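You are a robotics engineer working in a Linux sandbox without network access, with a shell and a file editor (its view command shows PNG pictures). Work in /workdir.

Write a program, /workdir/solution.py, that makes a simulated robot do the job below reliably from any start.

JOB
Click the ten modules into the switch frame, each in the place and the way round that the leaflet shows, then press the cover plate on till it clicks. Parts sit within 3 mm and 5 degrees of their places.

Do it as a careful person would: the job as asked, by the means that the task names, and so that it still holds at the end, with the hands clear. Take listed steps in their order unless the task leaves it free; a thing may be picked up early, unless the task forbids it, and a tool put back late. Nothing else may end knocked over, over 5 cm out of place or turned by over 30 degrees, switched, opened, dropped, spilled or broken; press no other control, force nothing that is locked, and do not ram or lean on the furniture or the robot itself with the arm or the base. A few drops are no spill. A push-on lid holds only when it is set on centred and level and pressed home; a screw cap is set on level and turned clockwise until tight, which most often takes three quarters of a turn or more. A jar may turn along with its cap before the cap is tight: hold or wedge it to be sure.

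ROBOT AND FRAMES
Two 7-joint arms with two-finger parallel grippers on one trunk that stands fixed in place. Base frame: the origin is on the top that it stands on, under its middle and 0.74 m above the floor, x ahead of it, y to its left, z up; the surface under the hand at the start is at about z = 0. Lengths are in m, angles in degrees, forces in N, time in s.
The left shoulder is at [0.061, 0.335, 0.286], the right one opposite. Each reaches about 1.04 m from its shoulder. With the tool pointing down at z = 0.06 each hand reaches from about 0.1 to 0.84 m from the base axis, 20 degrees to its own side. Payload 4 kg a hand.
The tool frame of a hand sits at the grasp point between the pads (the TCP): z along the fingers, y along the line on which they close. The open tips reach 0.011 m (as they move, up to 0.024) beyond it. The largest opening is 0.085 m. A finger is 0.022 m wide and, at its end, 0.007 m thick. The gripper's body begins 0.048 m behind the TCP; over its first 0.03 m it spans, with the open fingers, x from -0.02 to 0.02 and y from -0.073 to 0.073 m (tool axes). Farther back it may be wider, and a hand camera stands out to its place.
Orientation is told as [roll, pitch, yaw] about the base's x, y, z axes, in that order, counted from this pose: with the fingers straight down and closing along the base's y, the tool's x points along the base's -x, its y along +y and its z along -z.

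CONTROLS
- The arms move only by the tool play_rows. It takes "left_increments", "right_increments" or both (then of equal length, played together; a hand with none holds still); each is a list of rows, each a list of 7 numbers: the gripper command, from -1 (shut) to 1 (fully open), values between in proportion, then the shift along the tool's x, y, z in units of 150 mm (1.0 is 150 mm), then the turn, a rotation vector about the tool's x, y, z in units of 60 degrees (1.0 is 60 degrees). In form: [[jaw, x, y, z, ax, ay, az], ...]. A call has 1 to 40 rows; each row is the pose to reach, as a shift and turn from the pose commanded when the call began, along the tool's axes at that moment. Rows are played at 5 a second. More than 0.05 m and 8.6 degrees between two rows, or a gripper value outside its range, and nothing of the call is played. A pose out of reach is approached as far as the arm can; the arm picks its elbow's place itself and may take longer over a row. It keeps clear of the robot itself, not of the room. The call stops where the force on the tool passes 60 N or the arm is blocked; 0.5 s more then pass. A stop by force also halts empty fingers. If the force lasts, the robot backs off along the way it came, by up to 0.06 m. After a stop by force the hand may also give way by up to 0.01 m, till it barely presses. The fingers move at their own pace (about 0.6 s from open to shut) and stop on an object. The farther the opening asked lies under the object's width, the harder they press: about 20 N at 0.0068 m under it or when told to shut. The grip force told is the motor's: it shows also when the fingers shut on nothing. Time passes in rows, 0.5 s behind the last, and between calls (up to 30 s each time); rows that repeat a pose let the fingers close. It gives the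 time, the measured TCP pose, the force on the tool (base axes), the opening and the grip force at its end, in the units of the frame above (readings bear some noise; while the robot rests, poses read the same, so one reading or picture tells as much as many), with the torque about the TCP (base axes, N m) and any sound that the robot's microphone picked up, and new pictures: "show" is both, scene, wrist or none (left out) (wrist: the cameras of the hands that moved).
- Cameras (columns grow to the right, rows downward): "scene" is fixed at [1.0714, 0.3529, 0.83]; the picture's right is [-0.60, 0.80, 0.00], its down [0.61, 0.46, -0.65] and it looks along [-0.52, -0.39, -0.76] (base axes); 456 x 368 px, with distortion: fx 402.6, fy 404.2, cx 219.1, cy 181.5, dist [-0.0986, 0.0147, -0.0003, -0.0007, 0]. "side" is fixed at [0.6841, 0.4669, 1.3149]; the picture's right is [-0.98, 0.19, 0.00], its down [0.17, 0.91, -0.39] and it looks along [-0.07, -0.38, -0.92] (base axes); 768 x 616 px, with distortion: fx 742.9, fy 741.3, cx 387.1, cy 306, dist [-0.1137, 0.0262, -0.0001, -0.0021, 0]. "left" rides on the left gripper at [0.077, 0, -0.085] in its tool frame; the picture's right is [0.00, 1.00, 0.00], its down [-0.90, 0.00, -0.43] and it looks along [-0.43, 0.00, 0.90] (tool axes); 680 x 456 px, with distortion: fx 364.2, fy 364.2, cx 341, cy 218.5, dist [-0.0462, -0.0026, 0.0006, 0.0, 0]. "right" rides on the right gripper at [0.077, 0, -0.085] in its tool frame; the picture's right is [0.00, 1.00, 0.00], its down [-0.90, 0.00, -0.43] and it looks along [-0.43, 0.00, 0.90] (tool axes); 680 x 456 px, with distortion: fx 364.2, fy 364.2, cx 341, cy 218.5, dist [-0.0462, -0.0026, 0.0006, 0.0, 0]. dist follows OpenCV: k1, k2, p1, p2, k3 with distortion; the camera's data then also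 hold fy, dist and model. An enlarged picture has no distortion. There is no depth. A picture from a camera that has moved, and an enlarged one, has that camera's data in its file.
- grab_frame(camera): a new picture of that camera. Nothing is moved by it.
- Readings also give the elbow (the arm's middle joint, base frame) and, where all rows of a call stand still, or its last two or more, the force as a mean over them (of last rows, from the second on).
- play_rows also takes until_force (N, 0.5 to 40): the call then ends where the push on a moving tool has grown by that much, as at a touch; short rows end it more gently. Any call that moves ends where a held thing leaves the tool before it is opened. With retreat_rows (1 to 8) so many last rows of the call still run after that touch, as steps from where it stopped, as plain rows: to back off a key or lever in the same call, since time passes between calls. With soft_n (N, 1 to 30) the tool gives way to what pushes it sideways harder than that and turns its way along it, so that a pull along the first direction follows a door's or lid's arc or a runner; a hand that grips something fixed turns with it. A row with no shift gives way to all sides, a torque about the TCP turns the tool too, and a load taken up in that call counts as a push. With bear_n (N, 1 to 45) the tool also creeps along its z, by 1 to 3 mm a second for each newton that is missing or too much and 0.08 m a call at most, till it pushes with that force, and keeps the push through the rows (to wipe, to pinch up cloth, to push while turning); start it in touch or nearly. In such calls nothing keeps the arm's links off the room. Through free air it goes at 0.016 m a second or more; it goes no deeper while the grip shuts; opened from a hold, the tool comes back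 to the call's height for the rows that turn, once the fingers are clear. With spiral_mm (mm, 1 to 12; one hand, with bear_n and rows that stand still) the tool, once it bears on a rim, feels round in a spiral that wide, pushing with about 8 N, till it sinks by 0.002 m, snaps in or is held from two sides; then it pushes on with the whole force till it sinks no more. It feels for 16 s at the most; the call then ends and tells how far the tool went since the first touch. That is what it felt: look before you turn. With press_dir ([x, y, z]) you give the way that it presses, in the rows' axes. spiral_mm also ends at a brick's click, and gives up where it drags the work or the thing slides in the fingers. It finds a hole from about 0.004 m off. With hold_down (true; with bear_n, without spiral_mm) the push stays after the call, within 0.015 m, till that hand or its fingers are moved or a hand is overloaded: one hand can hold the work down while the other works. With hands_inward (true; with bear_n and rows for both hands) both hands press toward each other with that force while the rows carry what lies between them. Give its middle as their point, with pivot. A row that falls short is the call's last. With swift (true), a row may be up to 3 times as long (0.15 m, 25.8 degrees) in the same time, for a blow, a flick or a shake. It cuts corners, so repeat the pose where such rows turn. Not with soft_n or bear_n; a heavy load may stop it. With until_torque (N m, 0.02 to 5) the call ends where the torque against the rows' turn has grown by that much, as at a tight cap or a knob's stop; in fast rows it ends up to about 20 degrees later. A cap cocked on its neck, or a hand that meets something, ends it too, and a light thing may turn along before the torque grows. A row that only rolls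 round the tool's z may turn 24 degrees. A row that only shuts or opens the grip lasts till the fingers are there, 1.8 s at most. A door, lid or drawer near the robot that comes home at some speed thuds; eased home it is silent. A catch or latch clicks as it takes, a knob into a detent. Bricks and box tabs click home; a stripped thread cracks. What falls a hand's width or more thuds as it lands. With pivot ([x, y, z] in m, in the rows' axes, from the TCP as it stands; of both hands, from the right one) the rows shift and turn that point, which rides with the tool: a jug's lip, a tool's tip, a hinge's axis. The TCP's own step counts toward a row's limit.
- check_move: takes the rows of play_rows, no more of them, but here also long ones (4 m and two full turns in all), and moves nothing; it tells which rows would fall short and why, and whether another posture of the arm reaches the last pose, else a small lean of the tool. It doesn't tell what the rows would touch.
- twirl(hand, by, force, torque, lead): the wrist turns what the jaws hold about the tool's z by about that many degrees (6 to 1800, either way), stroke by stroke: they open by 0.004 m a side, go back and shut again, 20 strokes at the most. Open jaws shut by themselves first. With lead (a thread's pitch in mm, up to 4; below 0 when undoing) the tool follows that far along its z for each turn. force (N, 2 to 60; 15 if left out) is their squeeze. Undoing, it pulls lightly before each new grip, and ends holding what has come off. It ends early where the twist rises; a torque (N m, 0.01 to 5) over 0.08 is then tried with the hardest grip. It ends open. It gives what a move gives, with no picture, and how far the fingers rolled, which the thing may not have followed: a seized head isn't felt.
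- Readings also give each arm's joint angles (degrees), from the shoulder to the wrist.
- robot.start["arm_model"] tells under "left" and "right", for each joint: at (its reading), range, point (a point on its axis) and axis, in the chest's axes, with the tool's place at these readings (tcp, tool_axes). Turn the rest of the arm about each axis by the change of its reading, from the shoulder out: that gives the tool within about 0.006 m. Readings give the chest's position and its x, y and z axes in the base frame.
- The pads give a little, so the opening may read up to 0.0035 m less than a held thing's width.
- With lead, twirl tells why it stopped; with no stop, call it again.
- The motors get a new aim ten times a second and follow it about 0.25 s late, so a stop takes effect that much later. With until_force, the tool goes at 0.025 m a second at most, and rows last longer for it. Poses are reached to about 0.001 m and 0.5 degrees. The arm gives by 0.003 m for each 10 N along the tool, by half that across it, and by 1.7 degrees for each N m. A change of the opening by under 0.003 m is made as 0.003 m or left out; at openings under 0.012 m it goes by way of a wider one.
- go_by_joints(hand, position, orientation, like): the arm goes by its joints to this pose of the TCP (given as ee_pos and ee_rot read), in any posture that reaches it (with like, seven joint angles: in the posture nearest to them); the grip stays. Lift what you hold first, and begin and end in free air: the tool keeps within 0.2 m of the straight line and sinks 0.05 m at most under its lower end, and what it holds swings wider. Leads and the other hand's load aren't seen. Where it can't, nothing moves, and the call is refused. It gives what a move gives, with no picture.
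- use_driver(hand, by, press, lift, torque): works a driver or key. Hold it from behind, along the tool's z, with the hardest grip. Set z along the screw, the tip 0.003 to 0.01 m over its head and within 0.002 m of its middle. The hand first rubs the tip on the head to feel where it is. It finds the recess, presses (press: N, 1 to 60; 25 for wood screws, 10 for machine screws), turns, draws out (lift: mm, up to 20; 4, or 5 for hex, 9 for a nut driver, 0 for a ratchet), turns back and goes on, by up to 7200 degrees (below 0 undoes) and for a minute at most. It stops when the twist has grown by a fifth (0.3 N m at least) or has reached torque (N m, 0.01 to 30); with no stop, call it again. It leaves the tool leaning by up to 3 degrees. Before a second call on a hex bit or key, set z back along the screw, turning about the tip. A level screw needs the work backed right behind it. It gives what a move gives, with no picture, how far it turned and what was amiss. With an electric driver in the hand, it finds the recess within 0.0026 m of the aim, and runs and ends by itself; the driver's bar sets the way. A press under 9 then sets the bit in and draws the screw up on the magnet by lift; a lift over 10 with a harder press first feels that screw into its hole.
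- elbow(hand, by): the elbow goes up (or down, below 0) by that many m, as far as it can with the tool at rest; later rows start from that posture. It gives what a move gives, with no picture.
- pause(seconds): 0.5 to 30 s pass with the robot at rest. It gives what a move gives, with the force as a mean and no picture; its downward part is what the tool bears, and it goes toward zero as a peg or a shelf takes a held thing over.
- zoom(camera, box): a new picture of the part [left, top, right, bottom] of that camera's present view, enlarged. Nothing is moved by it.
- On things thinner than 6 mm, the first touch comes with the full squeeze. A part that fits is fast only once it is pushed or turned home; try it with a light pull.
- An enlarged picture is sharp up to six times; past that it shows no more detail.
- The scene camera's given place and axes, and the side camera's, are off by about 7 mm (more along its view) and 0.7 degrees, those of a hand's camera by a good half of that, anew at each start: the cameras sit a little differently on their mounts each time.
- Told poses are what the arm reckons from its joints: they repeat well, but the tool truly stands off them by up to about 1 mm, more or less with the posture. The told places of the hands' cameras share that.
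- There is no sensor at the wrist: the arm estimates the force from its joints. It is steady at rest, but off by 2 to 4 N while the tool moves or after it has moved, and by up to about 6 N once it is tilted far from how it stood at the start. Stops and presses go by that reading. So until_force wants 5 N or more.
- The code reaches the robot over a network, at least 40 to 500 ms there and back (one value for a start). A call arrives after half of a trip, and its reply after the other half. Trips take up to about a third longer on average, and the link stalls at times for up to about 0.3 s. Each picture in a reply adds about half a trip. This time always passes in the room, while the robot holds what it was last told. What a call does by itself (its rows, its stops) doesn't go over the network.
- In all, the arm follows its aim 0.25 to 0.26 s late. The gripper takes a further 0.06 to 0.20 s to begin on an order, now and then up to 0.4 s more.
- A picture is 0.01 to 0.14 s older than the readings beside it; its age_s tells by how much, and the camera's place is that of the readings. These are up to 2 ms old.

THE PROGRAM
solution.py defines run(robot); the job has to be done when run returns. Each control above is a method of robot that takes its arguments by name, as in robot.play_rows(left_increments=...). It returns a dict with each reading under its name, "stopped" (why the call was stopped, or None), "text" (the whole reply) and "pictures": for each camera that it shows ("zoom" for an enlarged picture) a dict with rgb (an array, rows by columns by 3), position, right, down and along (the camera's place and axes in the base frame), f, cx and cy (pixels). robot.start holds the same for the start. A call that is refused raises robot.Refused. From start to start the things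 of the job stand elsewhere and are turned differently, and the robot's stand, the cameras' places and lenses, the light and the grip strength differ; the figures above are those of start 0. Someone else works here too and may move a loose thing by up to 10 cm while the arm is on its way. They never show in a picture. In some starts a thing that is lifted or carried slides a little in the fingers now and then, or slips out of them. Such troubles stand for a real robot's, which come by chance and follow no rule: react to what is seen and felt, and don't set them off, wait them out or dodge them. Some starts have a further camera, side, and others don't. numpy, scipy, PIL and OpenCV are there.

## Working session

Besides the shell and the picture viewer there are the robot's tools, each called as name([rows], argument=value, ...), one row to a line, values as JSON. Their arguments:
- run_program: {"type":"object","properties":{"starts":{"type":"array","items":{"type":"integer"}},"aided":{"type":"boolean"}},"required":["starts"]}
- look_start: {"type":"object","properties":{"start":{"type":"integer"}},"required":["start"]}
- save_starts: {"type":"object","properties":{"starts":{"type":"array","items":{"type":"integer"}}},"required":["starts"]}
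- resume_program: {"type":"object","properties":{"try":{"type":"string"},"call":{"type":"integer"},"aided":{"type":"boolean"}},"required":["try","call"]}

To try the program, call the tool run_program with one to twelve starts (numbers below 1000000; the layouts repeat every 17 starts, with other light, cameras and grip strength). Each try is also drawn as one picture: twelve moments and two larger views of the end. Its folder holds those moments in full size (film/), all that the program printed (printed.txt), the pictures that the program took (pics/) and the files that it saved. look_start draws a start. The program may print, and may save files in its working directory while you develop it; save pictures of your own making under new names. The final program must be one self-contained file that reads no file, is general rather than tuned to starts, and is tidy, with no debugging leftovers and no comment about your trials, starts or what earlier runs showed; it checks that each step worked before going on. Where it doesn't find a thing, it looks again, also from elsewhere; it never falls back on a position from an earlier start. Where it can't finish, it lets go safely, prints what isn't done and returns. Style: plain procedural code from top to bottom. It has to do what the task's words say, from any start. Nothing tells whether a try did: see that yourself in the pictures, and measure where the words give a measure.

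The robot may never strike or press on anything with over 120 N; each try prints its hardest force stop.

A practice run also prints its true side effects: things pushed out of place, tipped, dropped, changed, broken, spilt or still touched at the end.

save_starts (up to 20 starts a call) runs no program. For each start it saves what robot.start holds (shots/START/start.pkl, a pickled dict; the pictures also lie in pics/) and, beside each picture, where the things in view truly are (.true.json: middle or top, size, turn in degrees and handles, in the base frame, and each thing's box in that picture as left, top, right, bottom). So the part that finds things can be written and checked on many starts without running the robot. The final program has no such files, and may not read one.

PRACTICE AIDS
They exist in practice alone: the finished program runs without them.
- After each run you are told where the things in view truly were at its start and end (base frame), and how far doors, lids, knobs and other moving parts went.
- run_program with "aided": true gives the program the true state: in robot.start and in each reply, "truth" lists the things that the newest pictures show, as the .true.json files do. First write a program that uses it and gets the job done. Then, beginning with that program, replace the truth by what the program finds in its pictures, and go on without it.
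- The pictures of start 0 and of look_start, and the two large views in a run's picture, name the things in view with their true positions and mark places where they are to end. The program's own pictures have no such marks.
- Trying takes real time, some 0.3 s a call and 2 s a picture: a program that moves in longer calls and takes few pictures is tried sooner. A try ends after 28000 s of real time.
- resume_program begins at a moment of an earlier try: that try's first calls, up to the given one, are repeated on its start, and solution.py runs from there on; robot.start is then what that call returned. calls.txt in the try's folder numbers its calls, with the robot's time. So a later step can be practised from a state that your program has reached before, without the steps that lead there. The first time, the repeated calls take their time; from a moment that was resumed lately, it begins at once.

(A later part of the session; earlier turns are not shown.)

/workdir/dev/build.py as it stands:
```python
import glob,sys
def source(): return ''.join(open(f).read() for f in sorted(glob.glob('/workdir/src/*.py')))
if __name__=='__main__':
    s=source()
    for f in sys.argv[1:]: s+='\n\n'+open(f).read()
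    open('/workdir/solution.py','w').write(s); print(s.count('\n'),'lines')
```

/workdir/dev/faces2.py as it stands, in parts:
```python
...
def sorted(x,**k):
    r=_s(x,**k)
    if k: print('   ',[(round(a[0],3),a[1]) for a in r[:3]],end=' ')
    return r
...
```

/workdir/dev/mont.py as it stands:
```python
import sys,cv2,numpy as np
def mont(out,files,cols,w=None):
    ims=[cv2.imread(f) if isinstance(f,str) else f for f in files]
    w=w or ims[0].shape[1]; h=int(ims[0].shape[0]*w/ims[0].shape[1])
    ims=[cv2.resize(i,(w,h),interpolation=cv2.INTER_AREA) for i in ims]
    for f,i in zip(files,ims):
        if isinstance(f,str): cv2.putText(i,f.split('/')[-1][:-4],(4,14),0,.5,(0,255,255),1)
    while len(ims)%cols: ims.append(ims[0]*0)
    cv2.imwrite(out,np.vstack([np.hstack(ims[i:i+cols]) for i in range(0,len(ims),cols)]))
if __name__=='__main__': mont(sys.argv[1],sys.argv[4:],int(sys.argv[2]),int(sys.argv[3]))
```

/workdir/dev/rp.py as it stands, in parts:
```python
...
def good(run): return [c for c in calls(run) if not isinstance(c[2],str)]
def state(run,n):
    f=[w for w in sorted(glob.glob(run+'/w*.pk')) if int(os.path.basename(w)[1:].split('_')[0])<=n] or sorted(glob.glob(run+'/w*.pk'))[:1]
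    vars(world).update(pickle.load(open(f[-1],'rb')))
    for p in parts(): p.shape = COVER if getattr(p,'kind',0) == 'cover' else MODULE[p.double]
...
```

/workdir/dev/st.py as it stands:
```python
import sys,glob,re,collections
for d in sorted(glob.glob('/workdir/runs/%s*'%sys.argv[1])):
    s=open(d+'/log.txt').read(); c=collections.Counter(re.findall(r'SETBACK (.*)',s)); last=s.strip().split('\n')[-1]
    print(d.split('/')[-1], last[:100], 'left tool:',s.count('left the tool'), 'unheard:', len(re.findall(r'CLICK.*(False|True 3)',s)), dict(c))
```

```bash
cd /workdir && python3 dev/st.py 015; for s in 3 5 6 7; do echo == $s; grep -E "DROP|TRUTH|MISSED|SETBACK|CLICK|note_seat|left the tool" runs/015_start$s/log.txt | cut -c1-170 | head -90; done
```

```text
015_start3 [1055 2439s] END 0 wall 2608 cpu 594 left tool: 0 unheard: 0 {'the arm found no way': 1, 'the part is not between the fingers': 8, 'a part is not where it was': 1}
015_start5 [1010 2523s] END 8 wall 2490 cpu 580 left tool: 7 unheard: 0 {'the part is not between the fingers': 31, 'no hand can move the module': 13, 'a part is not where it was': 1, 'the arm was stopped on its way': 1}
015_start6 [928 2795s] END 10 wall 3000 cpu 896 left tool: 0 unheard: 0 {'the part is not between the fingers': 3, 'a part is not where it was': 1}
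015_start7 [1012 2971s] END 8 wall 3001 cpu 772 left tool: 0 unheard: 0 {'a part is not where it was': 2, 'the part is not between the fingers': 7, 'the module has slid in the fingers': 1}
== 3
[29 94s] note_seat cover/upright (894.9 -84.4 24.9 | -175.0 0.4) None
[68 175s] travel SETBACK the arm found no way
[85 202s] DROP fan regulator/upright2 (542.4 17.1 81.8 | 171.4 11.5)
[87 205s] next_step SETBACK the part is not between the fingers
[98 236s] TRUTH FALSE 152.4 ('fan regulator', [0.422, -0.013, 0.022], -175.0, 85)
[102 250s] TRUTH FALSE 137.7 ('fan regulator', [0.422, -0.013, 0.022], -175.0, 85)
[106 263s] TRUTH FALSE 143.0 ('light switch', [0.638, -0.153, 0.011], -149.0, 85)
[118 310s] TRUTH FALSE 144.7 ('light switch', [0.638, -0.153, 0.011], -149.0, 85)
[126 340s] TRUTH FALSE 144.0 ('light switch', [0.638, -0.153, 0.011], -149.0, 85)
[178 488s] DROP light switch/upright (679.4 -10.3 95.8 | 177.8 12.9)
[180 491s] next_step SETBACK the part is not between the fingers
[190 522s] TRUTH FALSE 83.3 ('light switch', [0.679, -0.104, 0.011], 160.0, 85)
[194 544s] TRUTH FALSE 92.8 ('light switch', [0.679, -0.104, 0.011], 160.0, 85)
[198 565s] TRUTH FALSE 93.8 ('light switch', [0.679, -0.104, 0.011], 160.0, 85)
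[206 602s] TRUTH FALSE 96.6 ('socket module', [0.75, 0.136, 0.016], 46.0, 0)
[214 644s] TRUTH FALSE 99.6 ('light switch', [0.679, -0.104, 0.011], 160.0, 85)
[218 658s] TRUTH FALSE 107.9 ('light switch', [0.679, -0.104, 0.011], 160.0, 85)
[224 684s] TRUTH FALSE 140.9 ('socket module', [0.75, 0.136, 0.016], 46.0, 0)
[242 759s] TRUTH FALSE 141.0 ('socket module', [0.75, 0.136, 0.016], 46.0, 0)
[254 817s] TRUTH FALSE 134.4 ('fan regulator', [0.422, -0.013, 0.022], -175.0, 85)
[294 926s] DROP light switch/upright (684.7 -16.1 92.7 | -178.3 3.6)
[296 929s] next_step SETBACK the part is not between the fingers
[308 957s] TRUTH FALSE 107.6 ('light switch', [0.786, -0.045, 0.011], -176.0, 85)
[312 971s] TRUTH FALSE 127.7 ('light switch', [0.786, -0.045, 0.011], -176.0, 85)
[320 1002s] TRUTH FALSE 121.3 ('light switch', [0.786, -0.045, 0.011], -176.0, 85)
[324 1019s] TRUTH FALSE 118.8 ('socket module', [0.75, 0.136, 0.016], 46.0, 0)
[342 1073s] TRUTH FALSE 34.8 ('light switch', [0.786, -0.045, 0.011], -176.0, 85)
[351 1099s] TRUTH FALSE 104.7 ('socket module', [0.75, 0.136, 0.016], 46.0, 0)
[369 1157s] TRUTH FALSE 170.5 ('fan regulator', [0.422, -0.013, 0.022], -175.0, 85)
[373 1165s] TRUTH FALSE 146.0 ('socket module', [0.75, 0.136, 0.016], 46.0, 0)
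[426 1271s] look_again SETBACK a part is not where it was
[505 1418s] CLICK light switch (0, 0) True 1
[568 1526s] CLICK light switch (0, 1) True 1
[627 1634s] CLICK light switch (0, 3) True 1
[665 1717s] DROP light switch/upright (557.4 -10.1 79.9 | 176.5 11.9)
[667 1720s] next_step SETBACK the part is not between the fingers
[677 1753s] TRUTH FALSE 40.9 ('light switch', [0.586, -0.014, 0.044], 180.0, 0)
[681 1764s] TRUTH FALSE 16.5 ('light switch', [0.586, -0.014, 0.044], 180.0, 0)
[685 1771s] TRUTH ok 2.7 ('light switch', [0.566, 0.027, 0.059], -147.0, 85)
[732 1849s] CLICK light switch (0, 4) True 1
[797 1966s] CLICK fan regulator (0, 2) True 1
[808 1996s] DROP socket/upright2 (517.8 -11.4 79.0 | -164.5 7.4)
[810 2000s] next_step SETBACK the part is not between the fingers
[850 2073s] CLICK power switch (1, 0) True 1
[882 2121s] CLICK charger (1, 4) True 1
[909 2161s] CLICK indicator (1, 1) True 1
[941 2215s] CLICK blank (1, 3) True 1
[954 2246s] DROP None/face2 (561.9 -2.1 81.8 | 59.3 76.7)
[956 2248s] next_step SETBACK the part is not between the fingers
[990 2299s] CLICK socket (1, 2) True 1
[999 2319s] DROP cover/upright (645.4 12.2 114.1 | -177.4 4.8)
[1001 2322s] next_step SETBACK the part is not between the fingers
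[1005 2334s] note_seat cover/upright (643.9 26.8 67.3 | -173.8 1.4) None
[1014 2357s] DROP cover/upright (642.2 67.1 100.7 | 166.0 3.5)
[1016 2360s] next_step SETBACK the part is not between the fingers
[1023 2383s] TRUTH ok 1.0 ('cover plate', [0.636, 0.072, 0.063], 152.0, 14)
[1023 2383s] note_seat cover/upright (635.3 72.3 66.7 | 151.7 14.2) None
[1054 2435s] CLICK cover front True 1
== 5
[29 89s] note_seat cover/upright (849.7 -105.8 25.7 | 146.0 0.5) None
[88 200s] CLICK fan regulator (0, 2) True 1
[118 259s] DROP light switch/upright (676.8 -7.9 108.0 | -163.6 7.2)
[120 262s] next_step SETBACK the part is not between the fingers
[165 363s] next_step SETBACK the part is not between the fingers
[166 364s] play_rows stopped in row 3 (left hand): the held thing left the tool; the commanded pose is now the  []
[218 489s] DROP light switch/upright (551.4 -45.5 101.6 | 178.3 8.5)
[220 493s] next_step SETBACK the part is not between the fingers
[270 592s] CLICK light switch (0, 0) True 1
[280 622s] DROP None/side (688.1 -12.2 79.4 | 73.0 71.4)
[282 626s] next_step SETBACK the part is not between the fingers
[298 681s] TRUTH FALSE 27.7 ('light switch', [0.676, -0.014, 0.044], -180.0, 0)
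[311 733s] TRUTH FALSE 28.1 ('light switch', [0.676, -0.014, 0.044], -180.0, 0)
[321 778s] TRUTH FALSE 29.7 ('fan regulator', [0.62, -0.014, 0.048], -180.0, 0)
[327 805s] TRUTH FALSE 38.3 ('fan regulator', [0.62, -0.014, 0.048], -180.0, 0)
[331 820s] TRUTH FALSE 32.3 ('fan regulator', [0.62, -0.014, 0.048], -180.0, 0)
[354 937s] MISSED 0.12 [ 0.684 -0.026  0.084]
[430 1092s] CLICK light switch (0, 1) True 1
[430 1092s] plan_move SETBACK no hand can move the module
[476 1205s] DROP light switch/upright (581.7 -8.0 93.2 | 163.0 4.8)
[478 1208s] next_step SETBACK the part is not between the fingers
[489 1228s] TRUTH FALSE 15.2 ('light switch', [0.575, -0.016, 0.058], -162.0, 85)
[493 1236s] TRUTH FALSE 78.0 ('light switch', [0.575, -0.016, 0.058], -162.0, 85)
[541 1345s] MISSED 0.12 [ 0.581 -0.009  0.109]
[567 1411s] TRUTH ok 4.5 ('light switch', [0.575, -0.016, 0.058], -162.0, 85)
[582 1449s] look_again SETBACK a part is not where it was
[612 1503s] DROP light switch/upright (518.6 -55.9 85.4 | 167.7 7.2)
[614 1507s] next_step SETBACK the part is not between the fingers
[626 1533s] next_step SETBACK the part is not between the fingers
[640 1568s] next_step SETBACK the part is not between the fingers
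[653 1599s] next_step SETBACK the part is not between the fingers
[654 1600s] play_rows stopped in row 2 (left hand): the held thing left the tool; the commanded pose is now the  []
[661 1615s] plan_move SETBACK no hand can move the module
[667 1634s] next_step SETBACK the part is not between the fingers
[679 1663s] next_step SETBACK the part is not between the fingers
[691 1687s] plan_move SETBACK no hand can move the module
[697 1710s] next_step SETBACK the part is not between the fingers
[698 1711s] play_rows stopped in row 3 (left hand): the held thing left the tool; the commanded pose is now the  []
[716 1756s] next_step SETBACK the part is not between the fingers
[726 1787s] plan_move SETBACK no hand can move the module
[732 1807s] next_step SETBACK the part is not between the fingers
[747 1840s] next_step SETBACK the part is not between the fingers
[748 1841s] play_rows stopped in row 3 (left hand): the held thing left the tool; the commanded pose is now the  []
[755 1853s] plan_move SETBACK no hand can move the module
[761 1870s] next_step SETBACK the part is not between the fingers
[775 1904s] next_step SETBACK the part is not between the fingers
[783 1925s] plan_move SETBACK no hand can move the module
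[789 1946s] next_step SETBACK the part is not between the fingers
[806 1986s] next_step SETBACK the part is not between the fingers
[807 1987s] play_rows stopped in row 3 (left hand): the held thing left the tool; the commanded pose is now the  []
[818 2016s] plan_move SETBACK no hand can move the module
[825 2043s] next_step SETBACK the part is not between the fingers
[838 2071s] next_step SETBACK the part is not between the fingers
[846 2090s] plan_move SETBACK no hand can move the module
[852 2112s] next_step SETBACK the part is not between the fingers
[869 2157s] next_step SETBACK the part is not between the fingers
[870 2158s] go_by_joints stopped (left hand): the held thing left the tool; the commanded pose is now the measured  []
[870 2158s] travel SETBACK the arm was stopped on its way
[876 2172s] plan_move SETBACK no hand can move the module
[882 2191s] next_step SETBACK the part is not between the fingers
[897 2228s] next_step SETBACK the part is not between the fingers
[905 2256s] plan_move SETBACK no hand can move the module
[911 2273s] next_step SETBACK the part is not between the fingers
[937 2329s] next_step SETBACK the part is not between the fingers
[944 2342s] plan_move SETBACK no hand can move the module
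[951 2369s] next_step SETBACK the part is not between the fingers
[952 2370s] play_rows stopped in row 3 (left hand): the held thing left the tool; the commanded pose is now the  []
[970 2418s] next_step SETBACK the part is not between the fingers
[981 2441s] plan_move SETBACK no hand can move the module
[988 2464s] next_step SETBACK the part is not between the fingers
[1003 2509s] next_step SETBACK the part is not between the fingers
[1010 2523s] plan_move SETBACK no hand can move the module
    if not getattr(e, 'told', 0): L(name, 'SETBACK', e); e.told = 1; DEV.setbacks += 1; guard()
== 6
[28 98s] note_seat cover/upright (863.7 -91.9 26.0 | -170.6 0.4) None
[93 234s] CLICK fan regulator (0, 2) True 1
[204 489s] DROP light switch/upright (669.6 -14.1 105.6 | 174.8 7.6)
[206 493s] next_step SETBACK the part is not between the fingers
[243 582s] DROP light switch/upright (711.5 10.3 82.7 | -175.4 15.7)
[245 586s] next_step SETBACK the part is not between the fingers
[295 756s] TRUTH FALSE 31.5 ('fan regulator', [0.62, -0.014, 0.048], -180.0, 0)
[312 834s] TRUTH FALSE 37.5 ('fan regulator', [0.62, -0.014, 0.048], -180.0, 0)
[344 965s] TRUTH FALSE 62.3 ('blank module', [0.572, 0.136, 0.01], -118.0, 85)
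[352 995s] TRUTH FALSE 36.0 ('fan regulator', [0.62, -0.014, 0.048], -180.0, 0)
[366 1055s] TRUTH FALSE 111.3 ('socket module', [0.708, -0.117, 0.016], 64.0, 0)
[377 1081s] TRUTH FALSE 82.4 ('blank module', [0.572, 0.136, 0.01], -118.0, 85)
[381 1092s] TRUTH FALSE 94.5 ('socket module', [0.708, -0.117, 0.016], 64.0, 0)
[385 1101s] TRUTH FALSE 37.9 ('fan regulator', [0.62, -0.014, 0.048], -180.0, 0)
[397 1150s] TRUTH FALSE 119.8 ('socket module', [0.708, -0.117, 0.016], 64.0, 0)
[491 1429s] TRUTH FALSE 144.5 ('light switch', [0.334, -0.274, 0.011], -79.0, 85)
[497 1448s] TRUTH FALSE 117.0 ('light switch', [0.334, -0.274, 0.011], -79.0, 85)
[522 1539s] MISSED inf [0.714 0.014 0.097]
[540 1593s] look_again SETBACK a part is not where it was
[563 1649s] TRUTH FALSE 50.7 ('fan regulator', [0.62, -0.014, 0.048], -180.0, 0)
[567 1661s] MISSED 0.12 [ 0.488 -0.144  0.016]
[615 1819s] TRUTH FALSE 128.8 ('light switch', [0.494, -0.152, 0.011], 112.0, 85)
[619 1831s] TRUTH FALSE 137.5 ('light switch', [0.494, -0.152, 0.011], 112.0, 85)
[634 1874s] TRUTH FALSE 56.1 ('fan regulator', [0.62, -0.014, 0.048], -180.0, 0)
[647 1912s] TRUTH FALSE 86.1 ('blank module', [0.572, 0.136, 0.01], -118.0, 85)
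[651 1921s] TRUTH FALSE 31.6 ('fan regulator', [0.62, -0.014, 0.048], -180.0, 0)
[655 1932s] TRUTH FALSE 79.8 ('blank module', [0.572, 0.136, 0.01], -118.0, 85)
[667 1970s] TRUTH FALSE 81.2 ('fan regulator', [0.62, -0.014, 0.048], -180.0, 0)
[671 1984s] TRUTH FALSE 30.7 ('fan regulator', [0.62, -0.014, 0.048], -180.0, 0)
[676 1996s] TRUTH FALSE 40.2 ('blank module', [0.572, 0.136, 0.01], -118.0, 85)
[680 2007s] TRUTH FALSE 62.5 ('blank module', [0.572, 0.136, 0.01], -118.0, 85)
[690 2039s] TRUTH FALSE 77.9 ('fan regulator', [0.62, -0.014, 0.048], -180.0, 0)
[719 2144s] TRUTH FALSE 111.8 ('socket module', [0.708, -0.117, 0.016], 64.0, 0)
[729 2185s] TRUTH FALSE 173.7 ('socket module', [0.708, -0.117, 0.016], 64.0, 0)
[733 2200s] TRUTH FALSE 69.4 ('blank module', [0.572, 0.136, 0.01], -118.0, 85)
[751 2268s] TRUTH FALSE 113.8 ('socket module', [0.708, -0.117, 0.016], 64.0, 0)
[830 2554s] MISSED inf [ 0.488 -0.144  0.016]
[871 2644s] DROP light switch/upright (591.3 -18.0 108.4 | 169.5 18.0)
[873 2647s] next_step SETBACK the part is not between the fingers
[884 2669s] TRUTH FALSE 31.0 ('fan regulator', [0.62, -0.014, 0.048], -180.0, 0)
[888 2679s] TRUTH FALSE 32.5 ('fan regulator', [0.62, -0.014, 0.048], -180.0, 0)
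[892 2689s] TRUTH FALSE 31.9 ('fan regulator', [0.62, -0.014, 0.048], -180.0, 0)
[896 2700s] TRUTH FALSE 31.6 ('fan regulator', [0.62, -0.014, 0.048], -180.0, 0)
[905 2723s] TRUTH FALSE 80.0 ('fan regulator', [0.62, -0.014, 0.048], -180.0, 0)
[913 2744s] TRUTH FALSE 82.9 ('fan regulator', [0.62, -0.014, 0.048], -180.0, 0)
[917 2755s] TRUTH FALSE 32.2 ('fan regulator', [0.62, -0.014, 0.048], -180.0, 0)
[925 2784s] TRUTH FALSE 31.4 ('fan regulator', [0.62, -0.014, 0.048], -180.0, 0)
== 7
[28 104s] note_seat cover/upright (891.1 -95.1 25.4 | 167.5 0.3) None
[86 227s] CLICK fan regulator (0, 2) True 1
[151 370s] CLICK light switch (0, 0) True 1
[155 384s] look_again SETBACK a part is not where it was
[219 554s] DROP light switch/upright (648.0 -42.2 92.4 | -178.4 3.6)
[221 557s] next_step SETBACK the part is not between the fingers
[270 676s] DROP light switch/upright (660.4 -11.9 98.8 | -164.6 3.1)
[272 680s] next_step SETBACK the part is not between the fingers
[280 707s] TRUTH overlooked light switch [0.662, -0.028, 0.066] -174.0 62
[284 723s] TRUTH overlooked light switch [0.662, -0.028, 0.066] -174.0 62
[288 736s] TRUTH overlooked light switch [0.662, -0.028, 0.066] -174.0 62
[290 743s] TRUTH overlooked light switch [0.662, -0.028, 0.066] -174.0 62
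[293 750s] TRUTH FALSE 77.8 ('light switch', [0.676, -0.014, 0.044], -180.0, 0)
[297 768s] TRUTH FALSE 83.4 ('light switch', [0.676, -0.014, 0.044], -180.0, 0)
[301 783s] TRUTH FALSE 35.0 ('fan regulator', [0.62, -0.014, 0.048], -180.0, 0)
[307 802s] TRUTH FALSE 35.4 ('fan regulator', [0.62, -0.014, 0.048], -180.0, 0)
[320 860s] TRUTH FALSE 89.6 ('fan regulator', [0.62, -0.014, 0.048], -180.0, 0)
[340 957s] TRUTH FALSE 43.8 ('fan regulator', [0.62, -0.014, 0.048], -180.0, 0)
[340 957s] MISSED 0.12 [ 0.661 -0.011  0.114]
[377 1087s] TRUTH ok 4.3 ('light switch', [0.662, -0.028, 0.066], -174.0, 62)
[386 1116s] DROP None/side (681.3 -48.8 77.3 | -114.1 11.0)
[388 1119s] next_step SETBACK the part is not between the fingers
[441 1227s] CLICK light switch (0, 1) True 1
[487 1328s] next_step SETBACK the module has slid in the fingers
[499 1350s] look_again SETBACK a part is not where it was
[527 1412s] DROP light switch/upright (564.0 -27.7 93.2 | -166.0 4.0)
[529 1415s] next_step SETBACK the part is not between the fingers
[561 1493s] DROP light switch/upright (716.5 71.7 82.8 | 174.5 5.1)
[563 1497s] next_step SETBACK the part is not between the fingers
[575 1530s] next_step SETBACK the part is not between the fingers
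[641 1682s] DROP None/side (630.5 8.9 109.0 | 147.9 2.5)
[643 1686s] next_step SETBACK the part is not between the fingers
[657 1721s] TRUTH FALSE 97.3 ('fan regulator', [0.62, -0.014, 0.048], -180.0, 0)
[662 1738s] TRUTH FALSE 32.6 ('fan regulator', [0.62, -0.014, 0.048], -180.0, 0)
[671 1772s] TRUTH FALSE 81.6 ('fan regulator', [0.62, -0.014, 0.048], -180.0, 0)
[675 1783s] TRUTH FALSE 57.3 ('fan regulator', [0.62, -0.014, 0.048], -180.0, 0)
[683 1821s] TRUTH FALSE 111.1 ('socket module', [0.762, 0.109, 0.016], -65.0, 0)
[700 1885s] TRUTH FALSE 110.0 ('socket module', [0.762, 0.109, 0.016], -65.0, 0)
[720 1947s] MISSED 0.12 [0.631 0.009 0.125]
[760 2057s] TRUTH FALSE 76.1 ('light switch', [0.676, -0.014, 0.044], -180.0, 0)
[766 2078s] TRUTH FALSE 81.0 ('fan regulator', [0.62, -0.014, 0.048], -180.0, 0)
[770 2089s] TRUTH FALSE 36.1 ('fan regulator', [0.62, -0.014, 0.048], -180.0, 0)
[774 2105s] TRUTH FALSE 74.9 ('light switch', [0.654, -0.014, 0.044], -180.0, 0)
[845 2342s] TRUTH FALSE 27.7 ('light switch', [0.773, 0.002, 0.011], -11.0, 85)
[878 2461s] TRUTH FALSE 135.0 ('light switch', [0.773, 0.002, 0.011], -11.0, 85)
[890 2524s] TRUTH FALSE 78.4 ('light switch', [0.773, 0.002, 0.011], -11.0, 85)
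[897 2554s] TRUTH FALSE 135.6 ('light switch', [0.773, 0.002, 0.011], -11.0, 85)
[915 2632s] TRUTH FALSE 92.5 ('light switch', [0.773, 0.002, 0.011], -11.0, 85)
[937 2708s] TRUTH FALSE 121.2 ('charger module', [0.541, -0.18, 0.016], 120.0, 0)
[949 2744s] TRUTH FALSE 153.3 ('light switch', [0.773, 0.002, 0.011], -11.0, 85)
[961 2800s] TRUTH FALSE 131.0 ('charger module', [0.541, -0.18, 0.016], 120.0, 0)
```

```bash
cd /workdir && awk -F'[][ ]' '$2>=150 && $2<=170' runs/015_start5/log.txt | cut -c1-200; echo; awk -F'[][ ]' '$2>=615 && $2<=668' runs/015_start5/log.txt | grep -v -E "travel|vias" | cut -c1-200
```

```text
[150 329s]  slide {'step': 0.012, 'rest': 0} [-0.2 -0.3 -0.2] z 87.9 F [0.6, 0.9, -2.0] gap 0.0444
[150 329s]  vias 1
[152 336s]  travel right (412.2 -65.1 101.7 | -269.8 44.7) q [  63.   58.   18.   72.   13.   87. -143.] dq 1.2
[153 336s] held: slip [-0.8 -0.3  0.4] [-0.1 -1.7  0. ] True like 0.89 sup 1.00 gap 0.0444 1
[154 338s]  slide {'rest': 1} [-0.  -0.1 -0.5] z 86.7 F [-1.4, -0.1, -0.9] gap 0.0444
[155 341s]  slide {'step': 0.005, 'until_force': 8} [-0.  -0.2  0.2] z 41.4 F [-1.6, 1.0, 0.8] gap 0.0444
[156 342s]  slide {'gap': 0.0594, 'rest': 0} False z 41.5 F [-1.6, 0.9, 1.0] gap 0.0596
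[157 344s]  slide {'step': 0.012, 'rest': 1} [-0.2  0.6 -0. ] z 83.0 F [-0.2, -0.5, -0.3] gap 0.0596
[158 344s] again power switch/upright (412.3 -79.1 0.5 | 89.8 0.1) judged [(1.0, 0.8), (1.0, 0.8)]
[158 344s] plan_move None/side (469.5 -6.7 9.0 | -99.8 84.6) left tilt -30 w 44.6 gap 49.6 cost 14.2 -> upright (492.0 224.0 0.0 | -90.0 0.0)
[159 353s]  travel right (270.2 -279.9 375.8 | -142.8 0.0) q [ -26.  -16.  -27.  105.   -7.   89. -143.] dq 0.6
[160 354s]  slide {'gap': 0.0496, 'rest': 0} False z 376.0 F [1.3, -1.3, -0.5] gap 0.0496
[161 358s]  travel left (481.9 65.1 92.0 | 80.2 30.0) q [  9.  40.  -8. 102. -39.  42. -64.] dq 0.6
[162 358s] again None/side (469.0 -6.6 9.5 | -99.6 84.4) judged [(0.99, 0.78), (0.99, 0.78)]
[163 359s]  slide {'rest': 1} [ 0.3 -0.2  0. ] z 71.0 F [0.5, 1.5, 1.0] gap 0.0496
[164 362s]  slide {'step': 0.005, 'until_force': 10} [0.7 1.2 1.2] z 41.8 F [0.8, 2.2, 1.3] gap 0.0496
[165 363s]  slide {'gap': 0, 'rest': 0} False z 41.4 F [0.5, 1.0, 4.0] gap 0.0
[165 363s] next_step SETBACK the part is not between the fingers
[166 364s] play_rows stopped in row 3 (left hand): the held thing left the tool; the commanded pose is now the  []
[166 364s]  slide {'step': 0.012, 'rest': 1} [ -0.7  -0.4 -37. ] z 64.4 F [0.0, -0.5, -1.4] gap 0.0
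[167 366s]  slide {'step': 0.012, 'rest': 1} [0.1 0.3 0.1] z 101.5 F [0.9, 0.7, -2.0] gap 0.0
[167 366s] recovered None
[168 370s]  travel left (428.3 24.2 345.0 | -20.0 18.5) q [ 29.  11. -19.  90.  14.  63. -32.] dq 2.9
[169 370s]  vias 1

[618 1514s] module near [ 0.3   -0.412] None judged [(0.01, 0.44), (-0.01, 0.45), (-0.02, 0.45)]
[620 1519s] module near [ 0.451 -0.046] None/side (465.8 -57.0 9.0 | -39.7 84.6) judged [(1.0, 0.75), (0.37, 0.67), (0.48, 0.56)]
[620 1519s] PARTS 10 True [(array([ 0.158, -0.378]), array([0.034, 0.034])), (array([ 0.3  , -0.412]), array([0.016, 0.016]))]
[620 1519s] plan_move None/side (465.8 -57.0 9.0 | -39.7 84.6) right tilt -30 w 44.6 gap 49.6 cost 14.4 -> upright (368.0 24.0 0.0 | -30.0 0.0)
[621 1524s]  slide {'gap': 0.0496, 'rest': 0} False z 307.7 F [0.2, 1.0, -0.4] gap 0.0496
[623 1528s] again None/side (466.0 -57.5 9.5 | -40.0 84.5) judged [(0.97, 0.77), (0.96, 0.76)]
[624 1529s]  slide {'rest': 1} [-0.3 -0.8 -0.1] z 72.5 F [-1.1, 0.3, 0.3] gap 0.0496
[625 1532s]  slide {'step': 0.005, 'until_force': 10} [-0.   1.  -0.3] z 42.0 F [-0.5, 1.1, 0.9] gap 0.0496
[626 1533s]  slide {'gap': 0, 'rest': 0} False z 42.0 F [0.2, -0.2, -0.2] gap 0.0
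[626 1533s] next_step SETBACK the part is not between the fingers
[626 1533s] recovered None
[630 1544s] module near [ 0.032 -0.078] None judged [(0.06, 0.61), (0.0, 0.59), (-0.11, 0.58)]
[632 1546s] module near [ 0.08 -0.05] None judged [(0.0, 0.62), (0.02, 0.53), (-0.05, 0.6)]
[634 1551s] module near [ 0.453 -0.049] None/side (466.0 -60.1 9.0 | -37.5 84.6) judged [(1.0, 0.74), (0.51, 0.67), (0.6, 0.49)]
[634 1551s] PARTS 10 True [(array([ 0.158, -0.378]), array([0.034, 0.034])), (array([ 0.3  , -0.412]), array([0.016, 0.016])), (array([ 0.032, -0.078]), array([0.018, 0.028])), (array([ 0.08, -0.05]),
[634 1551s] plan_move None/side (466.0 -60.1 9.0 | -37.5 84.6) right tilt -40 w 44.6 gap 49.6 cost 15.6 -> upright (376.0 52.0 0.0 | -30.0 0.0)
[635 1558s]  slide {'gap': 0.0496, 'rest': 0} False z 307.5 F [-0.1, 0.3, 0.1] gap 0.0496
[637 1562s] again None/side (466.0 -60.2 9.3 | -37.7 84.5) judged [(0.98, 0.78), (0.98, 0.78)]
[638 1564s]  slide {'rest': 1} [ 0.2 -1.3 -0.5] z 67.8 F [-1.1, -0.2, 1.1] gap 0.0496
[639 1566s]  slide {'step': 0.005, 'until_force': 10} [-0.   0.5  0.2] z 41.6 F [-0.6, -1.0, 0.1] gap 0.0496
[640 1568s]  slide {'gap': 0, 'rest': 0} False z 41.7 F [-0.6, -1.0, 0.0] gap 0.0
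[640 1568s] next_step SETBACK the part is not between the fingers
[640 1568s] recovered None
[644 1576s] module near [ 0.072 -0.209] None judged [(-0.21, 0.53), (-0.23, 0.53), (-0.22, 0.51)]
[646 1580s] module near [ 0.454 -0.047] None/side (465.7 -60.2 9.0 | -37.6 84.6) judged [(1.0, 0.75), (0.5, 0.71), (0.62, 0.55)]
[646 1580s] PARTS 10 True [(array([ 0.158, -0.378]), array([0.034, 0.034])), (array([ 0.3  , -0.412]), array([0.016, 0.016])), (array([ 0.072, -0.209]), array([0.05 , 0.039]))]
[646 1580s] plan_move None/side (469.0 -6.2 9.0 | -99.9 84.6) left tilt 30 w 44.6 gap 49.6 cost 15.0 -> upright (372.0 16.0 0.0 | 60.0 0.0)
[648 1590s]  slide {'gap': 0.0496, 'rest': 0} False z 376.3 F [3.4, 3.0, 1.9] gap 0.0496
[650 1593s] again None/side (469.6 -3.6 9.5 | -97.4 84.5) judged [(1.0, 0.8), (1.0, 0.8)]
[651 1595s]  slide {'rest': 1} [0.4 0.2 0.3] z 71.2 F [2.7, 1.3, -2.0] gap 0.0496
[652 1598s]  slide {'step': 0.005, 'until_force': 10} [-0.1 -0.2  1. ] z 41.6 F [2.1, -0.4, 1.2] gap 0.0496
[653 1599s]  slide {'gap': 0, 'rest': 0} False z 41.2 F [2.8, 3.0, 2.3] gap 0.0
[653 1599s] next_step SETBACK the part is not between the fingers
[654 1600s] play_rows stopped in row 2 (left hand): the held thing left the tool; the commanded pose is now the  []
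[654 1600s]  slide {'step': 0.012, 'rest': 1} [  0.   -0.2 -42.7] z 58.5 F [3.5, 2.4, -0.9] gap 0.0
[655 1601s]  slide {'step': 0.012, 'rest': 1} [-0.3  0.2 -0.2] z 101.0 F [1.0, -0.2, -2.3] gap 0.0
[655 1601s] recovered None
[659 1611s] module near [0.155 0.284] None judged [(0.04, 0.64), (-0.01, 0.62), (-0.14, 0.57)]
[661 1615s] module near [0.474 0.012] None/side (469.7 -4.1 9.0 | -97.3 84.6) judged [(1.0, 0.8), (0.75, 0.52), (0.51, 0.71)]
[661 1615s] PARTS 10 True [(array([ 0.158, -0.378]), array([0.034, 0.034])), (array([ 0.3  , -0.412]), array([0.016, 0.016])), (array([ 0.072, -0.209]), array([0.05 , 0.039])), (array([0.155, 0.284]),
[661 1615s] plan_move SETBACK no hand can move the module
[661 1615s] recovered None
[661 1615s] plan_move None/side (469.7 -4.1 9.0 | -97.3 84.6) left tilt 30 w 44.6 gap 52.6 cost 12.4 -> upright (388.0 32.0 0.0 | 60.0 0.0)
[662 1626s]  slide {'gap': 0.0526, 'rest': 0} False z 307.0 F [1.4, -0.2, 0.2] gap 0.0524
[664 1628s] again None/side (469.8 -4.1 9.6 | -97.2 84.5) judged [(1.0, 0.8), (1.0, 0.8)]
[665 1630s]  slide {'rest': 1} [-0.1 -0.7 -0.3] z 70.7 F [3.4, 1.6, -0.5] gap 0.0524
[666 1632s]  slide {'step': 0.005, 'until_force': 10} [-0.2  0.2  0.7] z 41.3 F [2.0, 1.0, 1.1] gap 0.0528
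[667 1634s]  slide {'gap': 0, 'rest': 0} False z 41.4 F [2.8, 1.1, 0.4] gap 0.0
[667 1634s] next_step SETBACK the part is not between the fingers
[668 1636s]  slide {'step': 0.012, 'rest': 1} [-0.3  0.  -0.2] z 101.2 F [2.6, 0.6, -1.5] gap 0.0
[668 1636s] recovered None
```

```bash
cd /workdir && for r in 014_start2 014_start3 014_start4 015_start3 015_start7; do echo == $r; grep -E "left the tool|SETBACK|held: slip" runs/$r/log.txt | python3 -c "
import sys,re
n=0
for l in sys.stdin:
    if 'held: slip' in l:
        v=[float(x) for x in re.findall(r'-?\d+\.\d*',l.split('slip')[1])[:6]]; n+=1
        if max(map(abs,v[:3]))>2.5 or max(map(abs,v[3:]))>5: print(l[:80].rstrip())
    elif 'not between' not in l: print(l[:100].rstrip())
print(n,'measures')
" | head -24; done; grep -h plan_cover runs/*/log.txt | cut -c1-150
```

```text
== 014_start2
[106 288s] held: slip [ 8.1 -0.1  9. ] [ 0.1 25.5  0. ] True like 0.61 sup 0.85
[108 300s] next_step SETBACK the place for the part is taken
[113 320s] held: slip [-9.1  0.1 -2.3] [ -0.  -13.9  -0.2] True like 0.86 sup 0.
[178 466s] held: slip [-3.7  0.5  4.4] [-0.  23.3  0.2] True like 0.98 sup 1.00
[313 772s] held: slip [-0.6 -0.3  2.7] [-0.2  2.8 -0. ] True like 0.92 sup 0.78
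[357 858s] go_by_joints stopped (left hand): the held thing left the tool; the commanded pose is now
[357 858s] travel SETBACK the arm was stopped on its way
[375 904s] held: slip [-0.6  1.1  2.7] [ 0.2 -2.7  0.1] True like 0.85 sup 1.00
[391 944s] go_by_joints stopped (left hand): the held thing left the tool; the commanded pose is now
[391 944s] travel SETBACK the arm was stopped on its way
27 measures
== 014_start3
[66 178s] travel SETBACK the arm found no way
[213 457s] held: slip [-3.  -0.1  8.5] [ 0.  13.4 -0.1] True like 0.94 sup 0.97
[248 535s] held: slip [-0.   0.2  2.8] [ 0.1 -1.6 -0.1] True like 0.80 sup 0.95
[397 780s] go_by_joints stopped (left hand): the held thing left the tool; the commanded pose is now
[397 780s] travel SETBACK the arm was stopped on its way
[417 827s] go_by_joints stopped (left hand): the held thing left the tool; the commanded pose is now
[417 827s] travel SETBACK the arm was stopped on its way
[436 877s] play_rows stopped in row 3 (left hand): the held thing left the tool; the commanded pose
[555 1096s] go_by_joints stopped (left hand): the held thing left the tool; the commanded pose is no
[555 1096s] travel SETBACK the arm was stopped on its way
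[621 1216s] play_rows stopped in row 3 (right hand): the held thing left the tool; the commanded pos
[621 1216s] next_step SETBACK the hand met something
26 measures
== 014_start4
[110 305s] held: slip [-4.5  0.6  5.9] [ 0.  25.4  0.1] True like 0.97 sup 0.96
[115 325s] look_again SETBACK a part is not where it was
[136 378s] next_step SETBACK a module's face could not be read
[187 489s] look_again SETBACK a part is not where it was
[194 513s] look_again SETBACK a part is not where it was
[201 537s] look_again SETBACK a part is not where it was
[208 559s] look_again SETBACK a part is not where it was
[215 582s] look_again SETBACK a part is not where it was
[222 606s] look_again SETBACK a part is not where it was
[229 631s] look_again SETBACK a part is not where it was
[236 655s] look_again SETBACK a part is not where it was
[243 677s] look_again SETBACK a part is not where it was
[250 700s] look_again SETBACK a part is not where it was
[257 724s] look_again SETBACK a part is not where it was
[264 749s] look_again SETBACK a part is not where it was
[271 773s] look_again SETBACK a part is not where it was
[278 795s] look_again SETBACK a part is not where it was
[285 820s] look_again SETBACK a part is not where it was
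[292 845s] look_again SETBACK a part is not where it was
[299 867s] look_again SETBACK a part is not where it was
[306 889s] look_again SETBACK a part is not where it was
[313 911s] look_again SETBACK a part is not where it was
[320 934s] look_again SETBACK a part is not where it was
[327 959s] look_again SETBACK a part is not where it was
== 015_start3
[68 175s] travel SETBACK the arm found no way
[426 1271s] look_again SETBACK a part is not where it was
[832 2044s] held: slip [-0.6  0.4  3.8] [-0.2 -4.9 -0.3] True like 0.99 sup 1.00
33 measures
== 015_start7
[155 384s] look_again SETBACK a part is not where it was
[487 1328s] held: slip [ 3.3 -0.1 -1.1] [ -0.  -29.9  -0.2] True like 0.98 sup 1
[487 1328s] next_step SETBACK the module has slid in the fingers
[499 1350s] look_again SETBACK a part is not where it was
21 measures
[1035 2508s] plan_cover right -30 [ 12.  66. -38.  38.  50.  56. 149.] [ 29.  44. -21.  86.  56.  43.  97.]
[558 1129s] plan_cover left -5 [ -7.  38.   8.  85.  -7.  63. -14.] [ 24.  18.  15. 124. -13.  42. -45.]
[591 1191s] plan_cover right 30 [ 17.  61.  -6.  44.  13.  46. -15.] [ 29.  44. -22.  87.  57.  42. -83.]
[603 1368s] plan_cover cover/upright (864.8 -94.7 25.9 | -174.3 0.5) right tilt 25 w 26.2 gap 41.2 cost 2.7 [37.8 -0.  18.8] [ 47.  41.   7.  87.  21.
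[990 2299s] plan_cover cover/upright (894.9 -84.4 24.9 | -175.0 0.4) right tilt 30 w 26.2 gap 41.2 cost 2.6 [40.3  0.  18.7] [ 39.  40.  -8.  92.  48.
[1005 2334s] plan_cover cover/upright (643.9 26.8 67.3 | -173.8 1.4) left tilt 0 w 26.2 gap 41.2 cost 3.3 [ 0.5  0.  18.5] [ 27.  52.  -6.  56.   6.  
[1023 2383s] plan_cover cover/upright (635.3 72.3 66.7 | 151.7 14.2) left tilt 0 w 26.2 gap 41.2 cost 1.6 [24.5 -0.  16.2] [ 30.  56.   6.  50.  -8.  
```

```bash
cd /workdir && awk -F'[][ ]' '$2>=556 && $2<=580' runs/015_start7/log.txt | grep -v -E "vias" | cut -c1-180; cat runs/015_start3/printed.txt | head; ls runs/015_start3 | grep -v -E "^v|^w" 
```

```text
[556 1473s]  slide {'rest': 1} [-0.5 -0.2 -1. ] z 80.6 F [0.5, 0.6, 1.5] gap 0.0597
[557 1475s]  slide {'step': 0.005, 'until_force': 10} [ 0.7 -0.2  0.8] z 47.4 F [0.7, 0.1, 1.1] gap 0.0597
[558 1477s]  slide {'gap': 0, 'rest': 0} False z 47.7 F [0.3, 0.0, 0.5] gap 0.0446
[559 1479s]  slide {'step': 0.012, 'rest': 0} [-0.5  0.5 -0.5] z 107.2 F [-0.4, 0.2, -1.2] gap 0.0446
[561 1493s]  travel left (718.0 76.8 128.4 | 174.4 4.9) q [ 14.  71. -36.  21.  29.  92. 160.] dq 0.9
[561 1493s] DROP light switch/upright (716.5 71.7 82.8 | 174.5 5.1)
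[562 1495s]  slide {'gap': 0.0566} False z 128.8 F [-1.2, 0.9, -0.6] gap 0.0564
[563 1497s]  slide {'gap': 0} False z 128.7 F [-1.1, 0.9, -0.6] gap 0.0
[563 1497s] next_step SETBACK the part is not between the fingers
[563 1497s] recovered None
[564 1505s]  travel left (680.9 101.3 345.2 | -40.0 18.4) q [14. 38. -7. 49. -2. 76. 21.] dq 0.4
[566 1510s]  travel left (287.0 119.6 307.2 | -60.0 18.4) q [ 17. -12. -14. 119. -14.  56.  35.] dq 1.4
[567 1510s] module near [0.31 0.08] None judged [(0.22, 0.56), (0.14, 0.51), (0.0, 0.56)]
[568 1516s]  travel left (723.0 13.6 307.2 | -20.0 18.4) q [25. 51. -6. 30.  7. 81. -8.] dq 2.8
[569 1516s] module near [ 0.766 -0.002] None/side (784.2 -5.8 9.0 | -11.3 84.6) judged [(1.0, 0.75), (0.57, 0.73), (0.4, 0.74)]
[569 1516s] PARTS 10 True [(array([ 0.16 , -0.372]), array([0.028, 0.036])), (array([ 0.311, -0.224]), array([0.061, 0.045])), (array([0.546, 0.387]), array([0.019, 0.098])), (arra
[569 1516s] plan_move None/side (784.2 -5.8 9.0 | -11.3 84.6) left tilt 30 w 44.6 gap 49.6 cost 13.3 -> upright (444.0 184.0 0.0 | 60.0 0.0)
[570 1520s]  slide {'gap': 0.0496, 'rest': 0} False z 307.4 F [0.8, -0.4, 0.6] gap 0.0495
[571 1524s]  travel left (712.8 8.5 92.0 | -11.3 30.0) q [ 20.  53. -19.  76.  48.  32. -54.] dq 0.9
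[572 1524s] again None/side (785.1 -4.7 9.3 | -10.9 84.5) judged [(0.99, 0.76), (0.99, 0.76)]
[573 1526s]  slide {'rest': 1} [-0.2 -0.2  0.7] z 71.4 F [0.1, 0.6, -0.5] gap 0.0495
[574 1529s]  slide {'step': 0.005, 'until_force': 10} [ 0.  -0.2  0.1] z 40.5 F [0.6, 0.4, 1.1] gap 0.0495
[575 1530s]  slide {'gap': 0, 'rest': 0} False z 39.9 F [0.4, 0.5, 0.1] gap 0.0
[575 1530s] next_step SETBACK the part is not between the fingers
[576 1532s]  slide {'step': 0.012, 'rest': 1} [-0.6  0.5  0.2] z 100.1 F [-0.2, -0.1, -1.1] gap 0.0
[576 1532s] recovered None
[577 1537s]  travel left (679.9 152.9 300.2 | 120.0 19.6) q [  12.   39.    7.   56.  -21.   75. -123.] dq 0.4
[579 1539s]  travel left (699.2 128.2 272.8 | 120.0 19.6) q [  14.   43.    7.   53.  -21.   73. -125.] dq 0.6
[580 1539s] module near [0.772 0.002] None/side (790.8 -2.7 9.0 | -11.1 84.6) judged [(0.93, 0.78), (0.27, 0.7), (0.41, 0.54)]
[580 1539s] PARTS 10 True [(array([ 0.16 , -0.372]), array([0.028, 0.036])), (array([ 0.311, -0.224]), array([0.061, 0.045])), (array([0.546, 0.387]), array([0.019, 0.098])), (arra
[580 1539s] plan_move None/side (479.0 -43.1 8.9 | 54.1 84.6) right tilt -30 w 44.6 gap 59.6 cost 6.4 -> upright (540.0 -180.0 0.0 | 120.0 0.0)
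calls.pk
calls.txt
film
film.png
log.txt
pics
printed.txt
solution.py
```

```bash
cd /workdir && ls runs/015_start3/v*stray* | head -30 | xargs -n1 basename | tr '\n' ' '; python3 dev/mont.py view/m.jpg 4 380 runs/015_start3/v098*stray* runs/015_start3/v118*stray* runs/015_start3/v194*stray* runs/015_start3/v677*stray* runs/015_start3/v685*stray* runs/015_start5/v298*stray* runs/015_start5/v489*stray* runs/015_start5/v567*stray* runs/015_start6/v295*stray* runs/015_start7/v293*stray* runs/015_start7/v301*stray* runs/015_start7/v377*stray*
```

```text
v098_36_stray.jpg v1023_212_stray.jpg v102_37_stray.jpg v106_38_stray.jpg v118_39_stray.jpg v126_40_stray.jpg v190_49_stray.jpg v194_50_stray.jpg v198_51_stray.jpg v206_52_stray.jpg v214_53_stray.jpg v218_54_stray.jpg v224_55_stray.jpg v242_56_stray.jpg v254_57_stray.jpg v308_68_stray.jpg v312_69_stray.jpg v320_70_stray.jpg v324_71_stray.jpg v342_72_stray.jpg v351_73_stray.jpg v369_74_stray.jpg v373_75_stray.jpg v677_135_stray.jpg v681_136_stray.jpg v685_137_stray.jpg 
```

View /workdir/view/m.jpg

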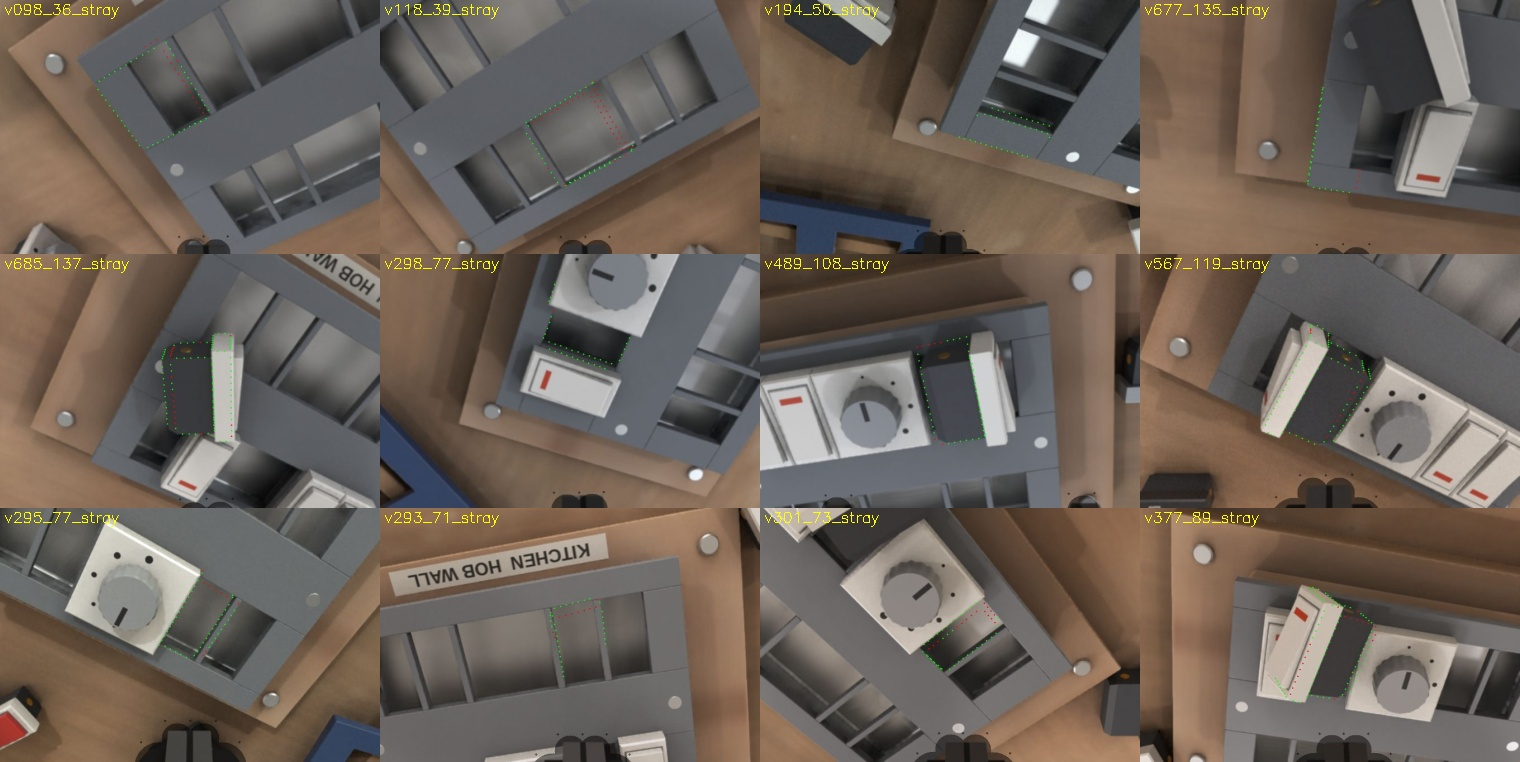

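```bash
cd /workdir && python3 - <<'E'
import sys; sys.path.insert(0,'dev')
from rp import *
ims=[]
for run in ('runs/015_start3','runs/015_start5','runs/015_start7'):
    C=good(run); state(run,100); got={}
    for n,(name,a,r) in enumerate(C[:300]):
        if name!='zoom': continue
        p=r['pictures']['zoom']
        T=r['truth']; T=T['things'] if isinstance(T,dict) else T
        for t in T:
            if t['name'] in got or not any(w in t['name'] for w in ('switch','module','regul')) or 'frame' in t['name']: continue
            loc=np.c_[p['right'],p['down'],p['along']].T@(np.array(t['centre'])-p['position']); u=loc[:2]/loc[2]*p['f']+[p['cx'],p['cy']]; h=.036/loc[2]*p['f']
            im=cv2.imdecode(p['rgb'],1)
            if h>70 and u.min()>h and u[0]<im.shape[1]-h and u[1]<im.shape[0]-h:
                got[t['name']]=cv2.resize(im[int(u[1]-h):int(u[1]+h),int(u[0]-h):int(u[0]+h),::-1],(200,200))
    print(sorted(got))
    ims.append(np.hstack([got[k] for k in sorted(got)]+[np.zeros((200,200,3),np.uint8)]*(7-len(got))))
cv2.imwrite('view/m.jpg',np.vstack(ims))
print(type(r['truth']), str(r['truth'])[:600])
E
```

```text
['blank module', 'charger module', 'fan regulator', 'indicator module', 'light switch', 'power switch', 'socket module']
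['blank module', 'charger module', 'fan regulator', 'indicator module', 'light switch', 'power switch', 'socket module']
['blank module', 'charger module', 'fan regulator', 'indicator module', 'light switch', 'power switch', 'socket module']
<class 'list'> [{'name': 'light switch', 'centre': [0.676, -0.014, 0.044], 'size': [0.022, 0.045, 0.035], 'yaw': -180.0, 'tilt': 0, 'foot_top_z': [0.026, 0.061]}, {'name': 'light switch', 'centre': [0.662, -0.028, 0.066], 'size': [0.022, 0.045, 0.035], 'yaw': -174.0, 'tilt': 62, 'foot_top_z': [0.044, 0.088]}, {'name': 'fan regulator', 'centre': [0.62, -0.014, 0.048], 'size': [0.044, 0.045, 0.043], 'yaw': -180.0, 'tilt': 0, 'foot_top_z': [0.026, 0.069]}, {'name': 'light switch', 'centre': [0.627, -0.176, 0.011], 'size': [0.022, 0.045, 0.035], 'yaw': 37.0, 'tilt': 85, 'foot_top_z': [-0.002, 0.023]}, {'name': '
```

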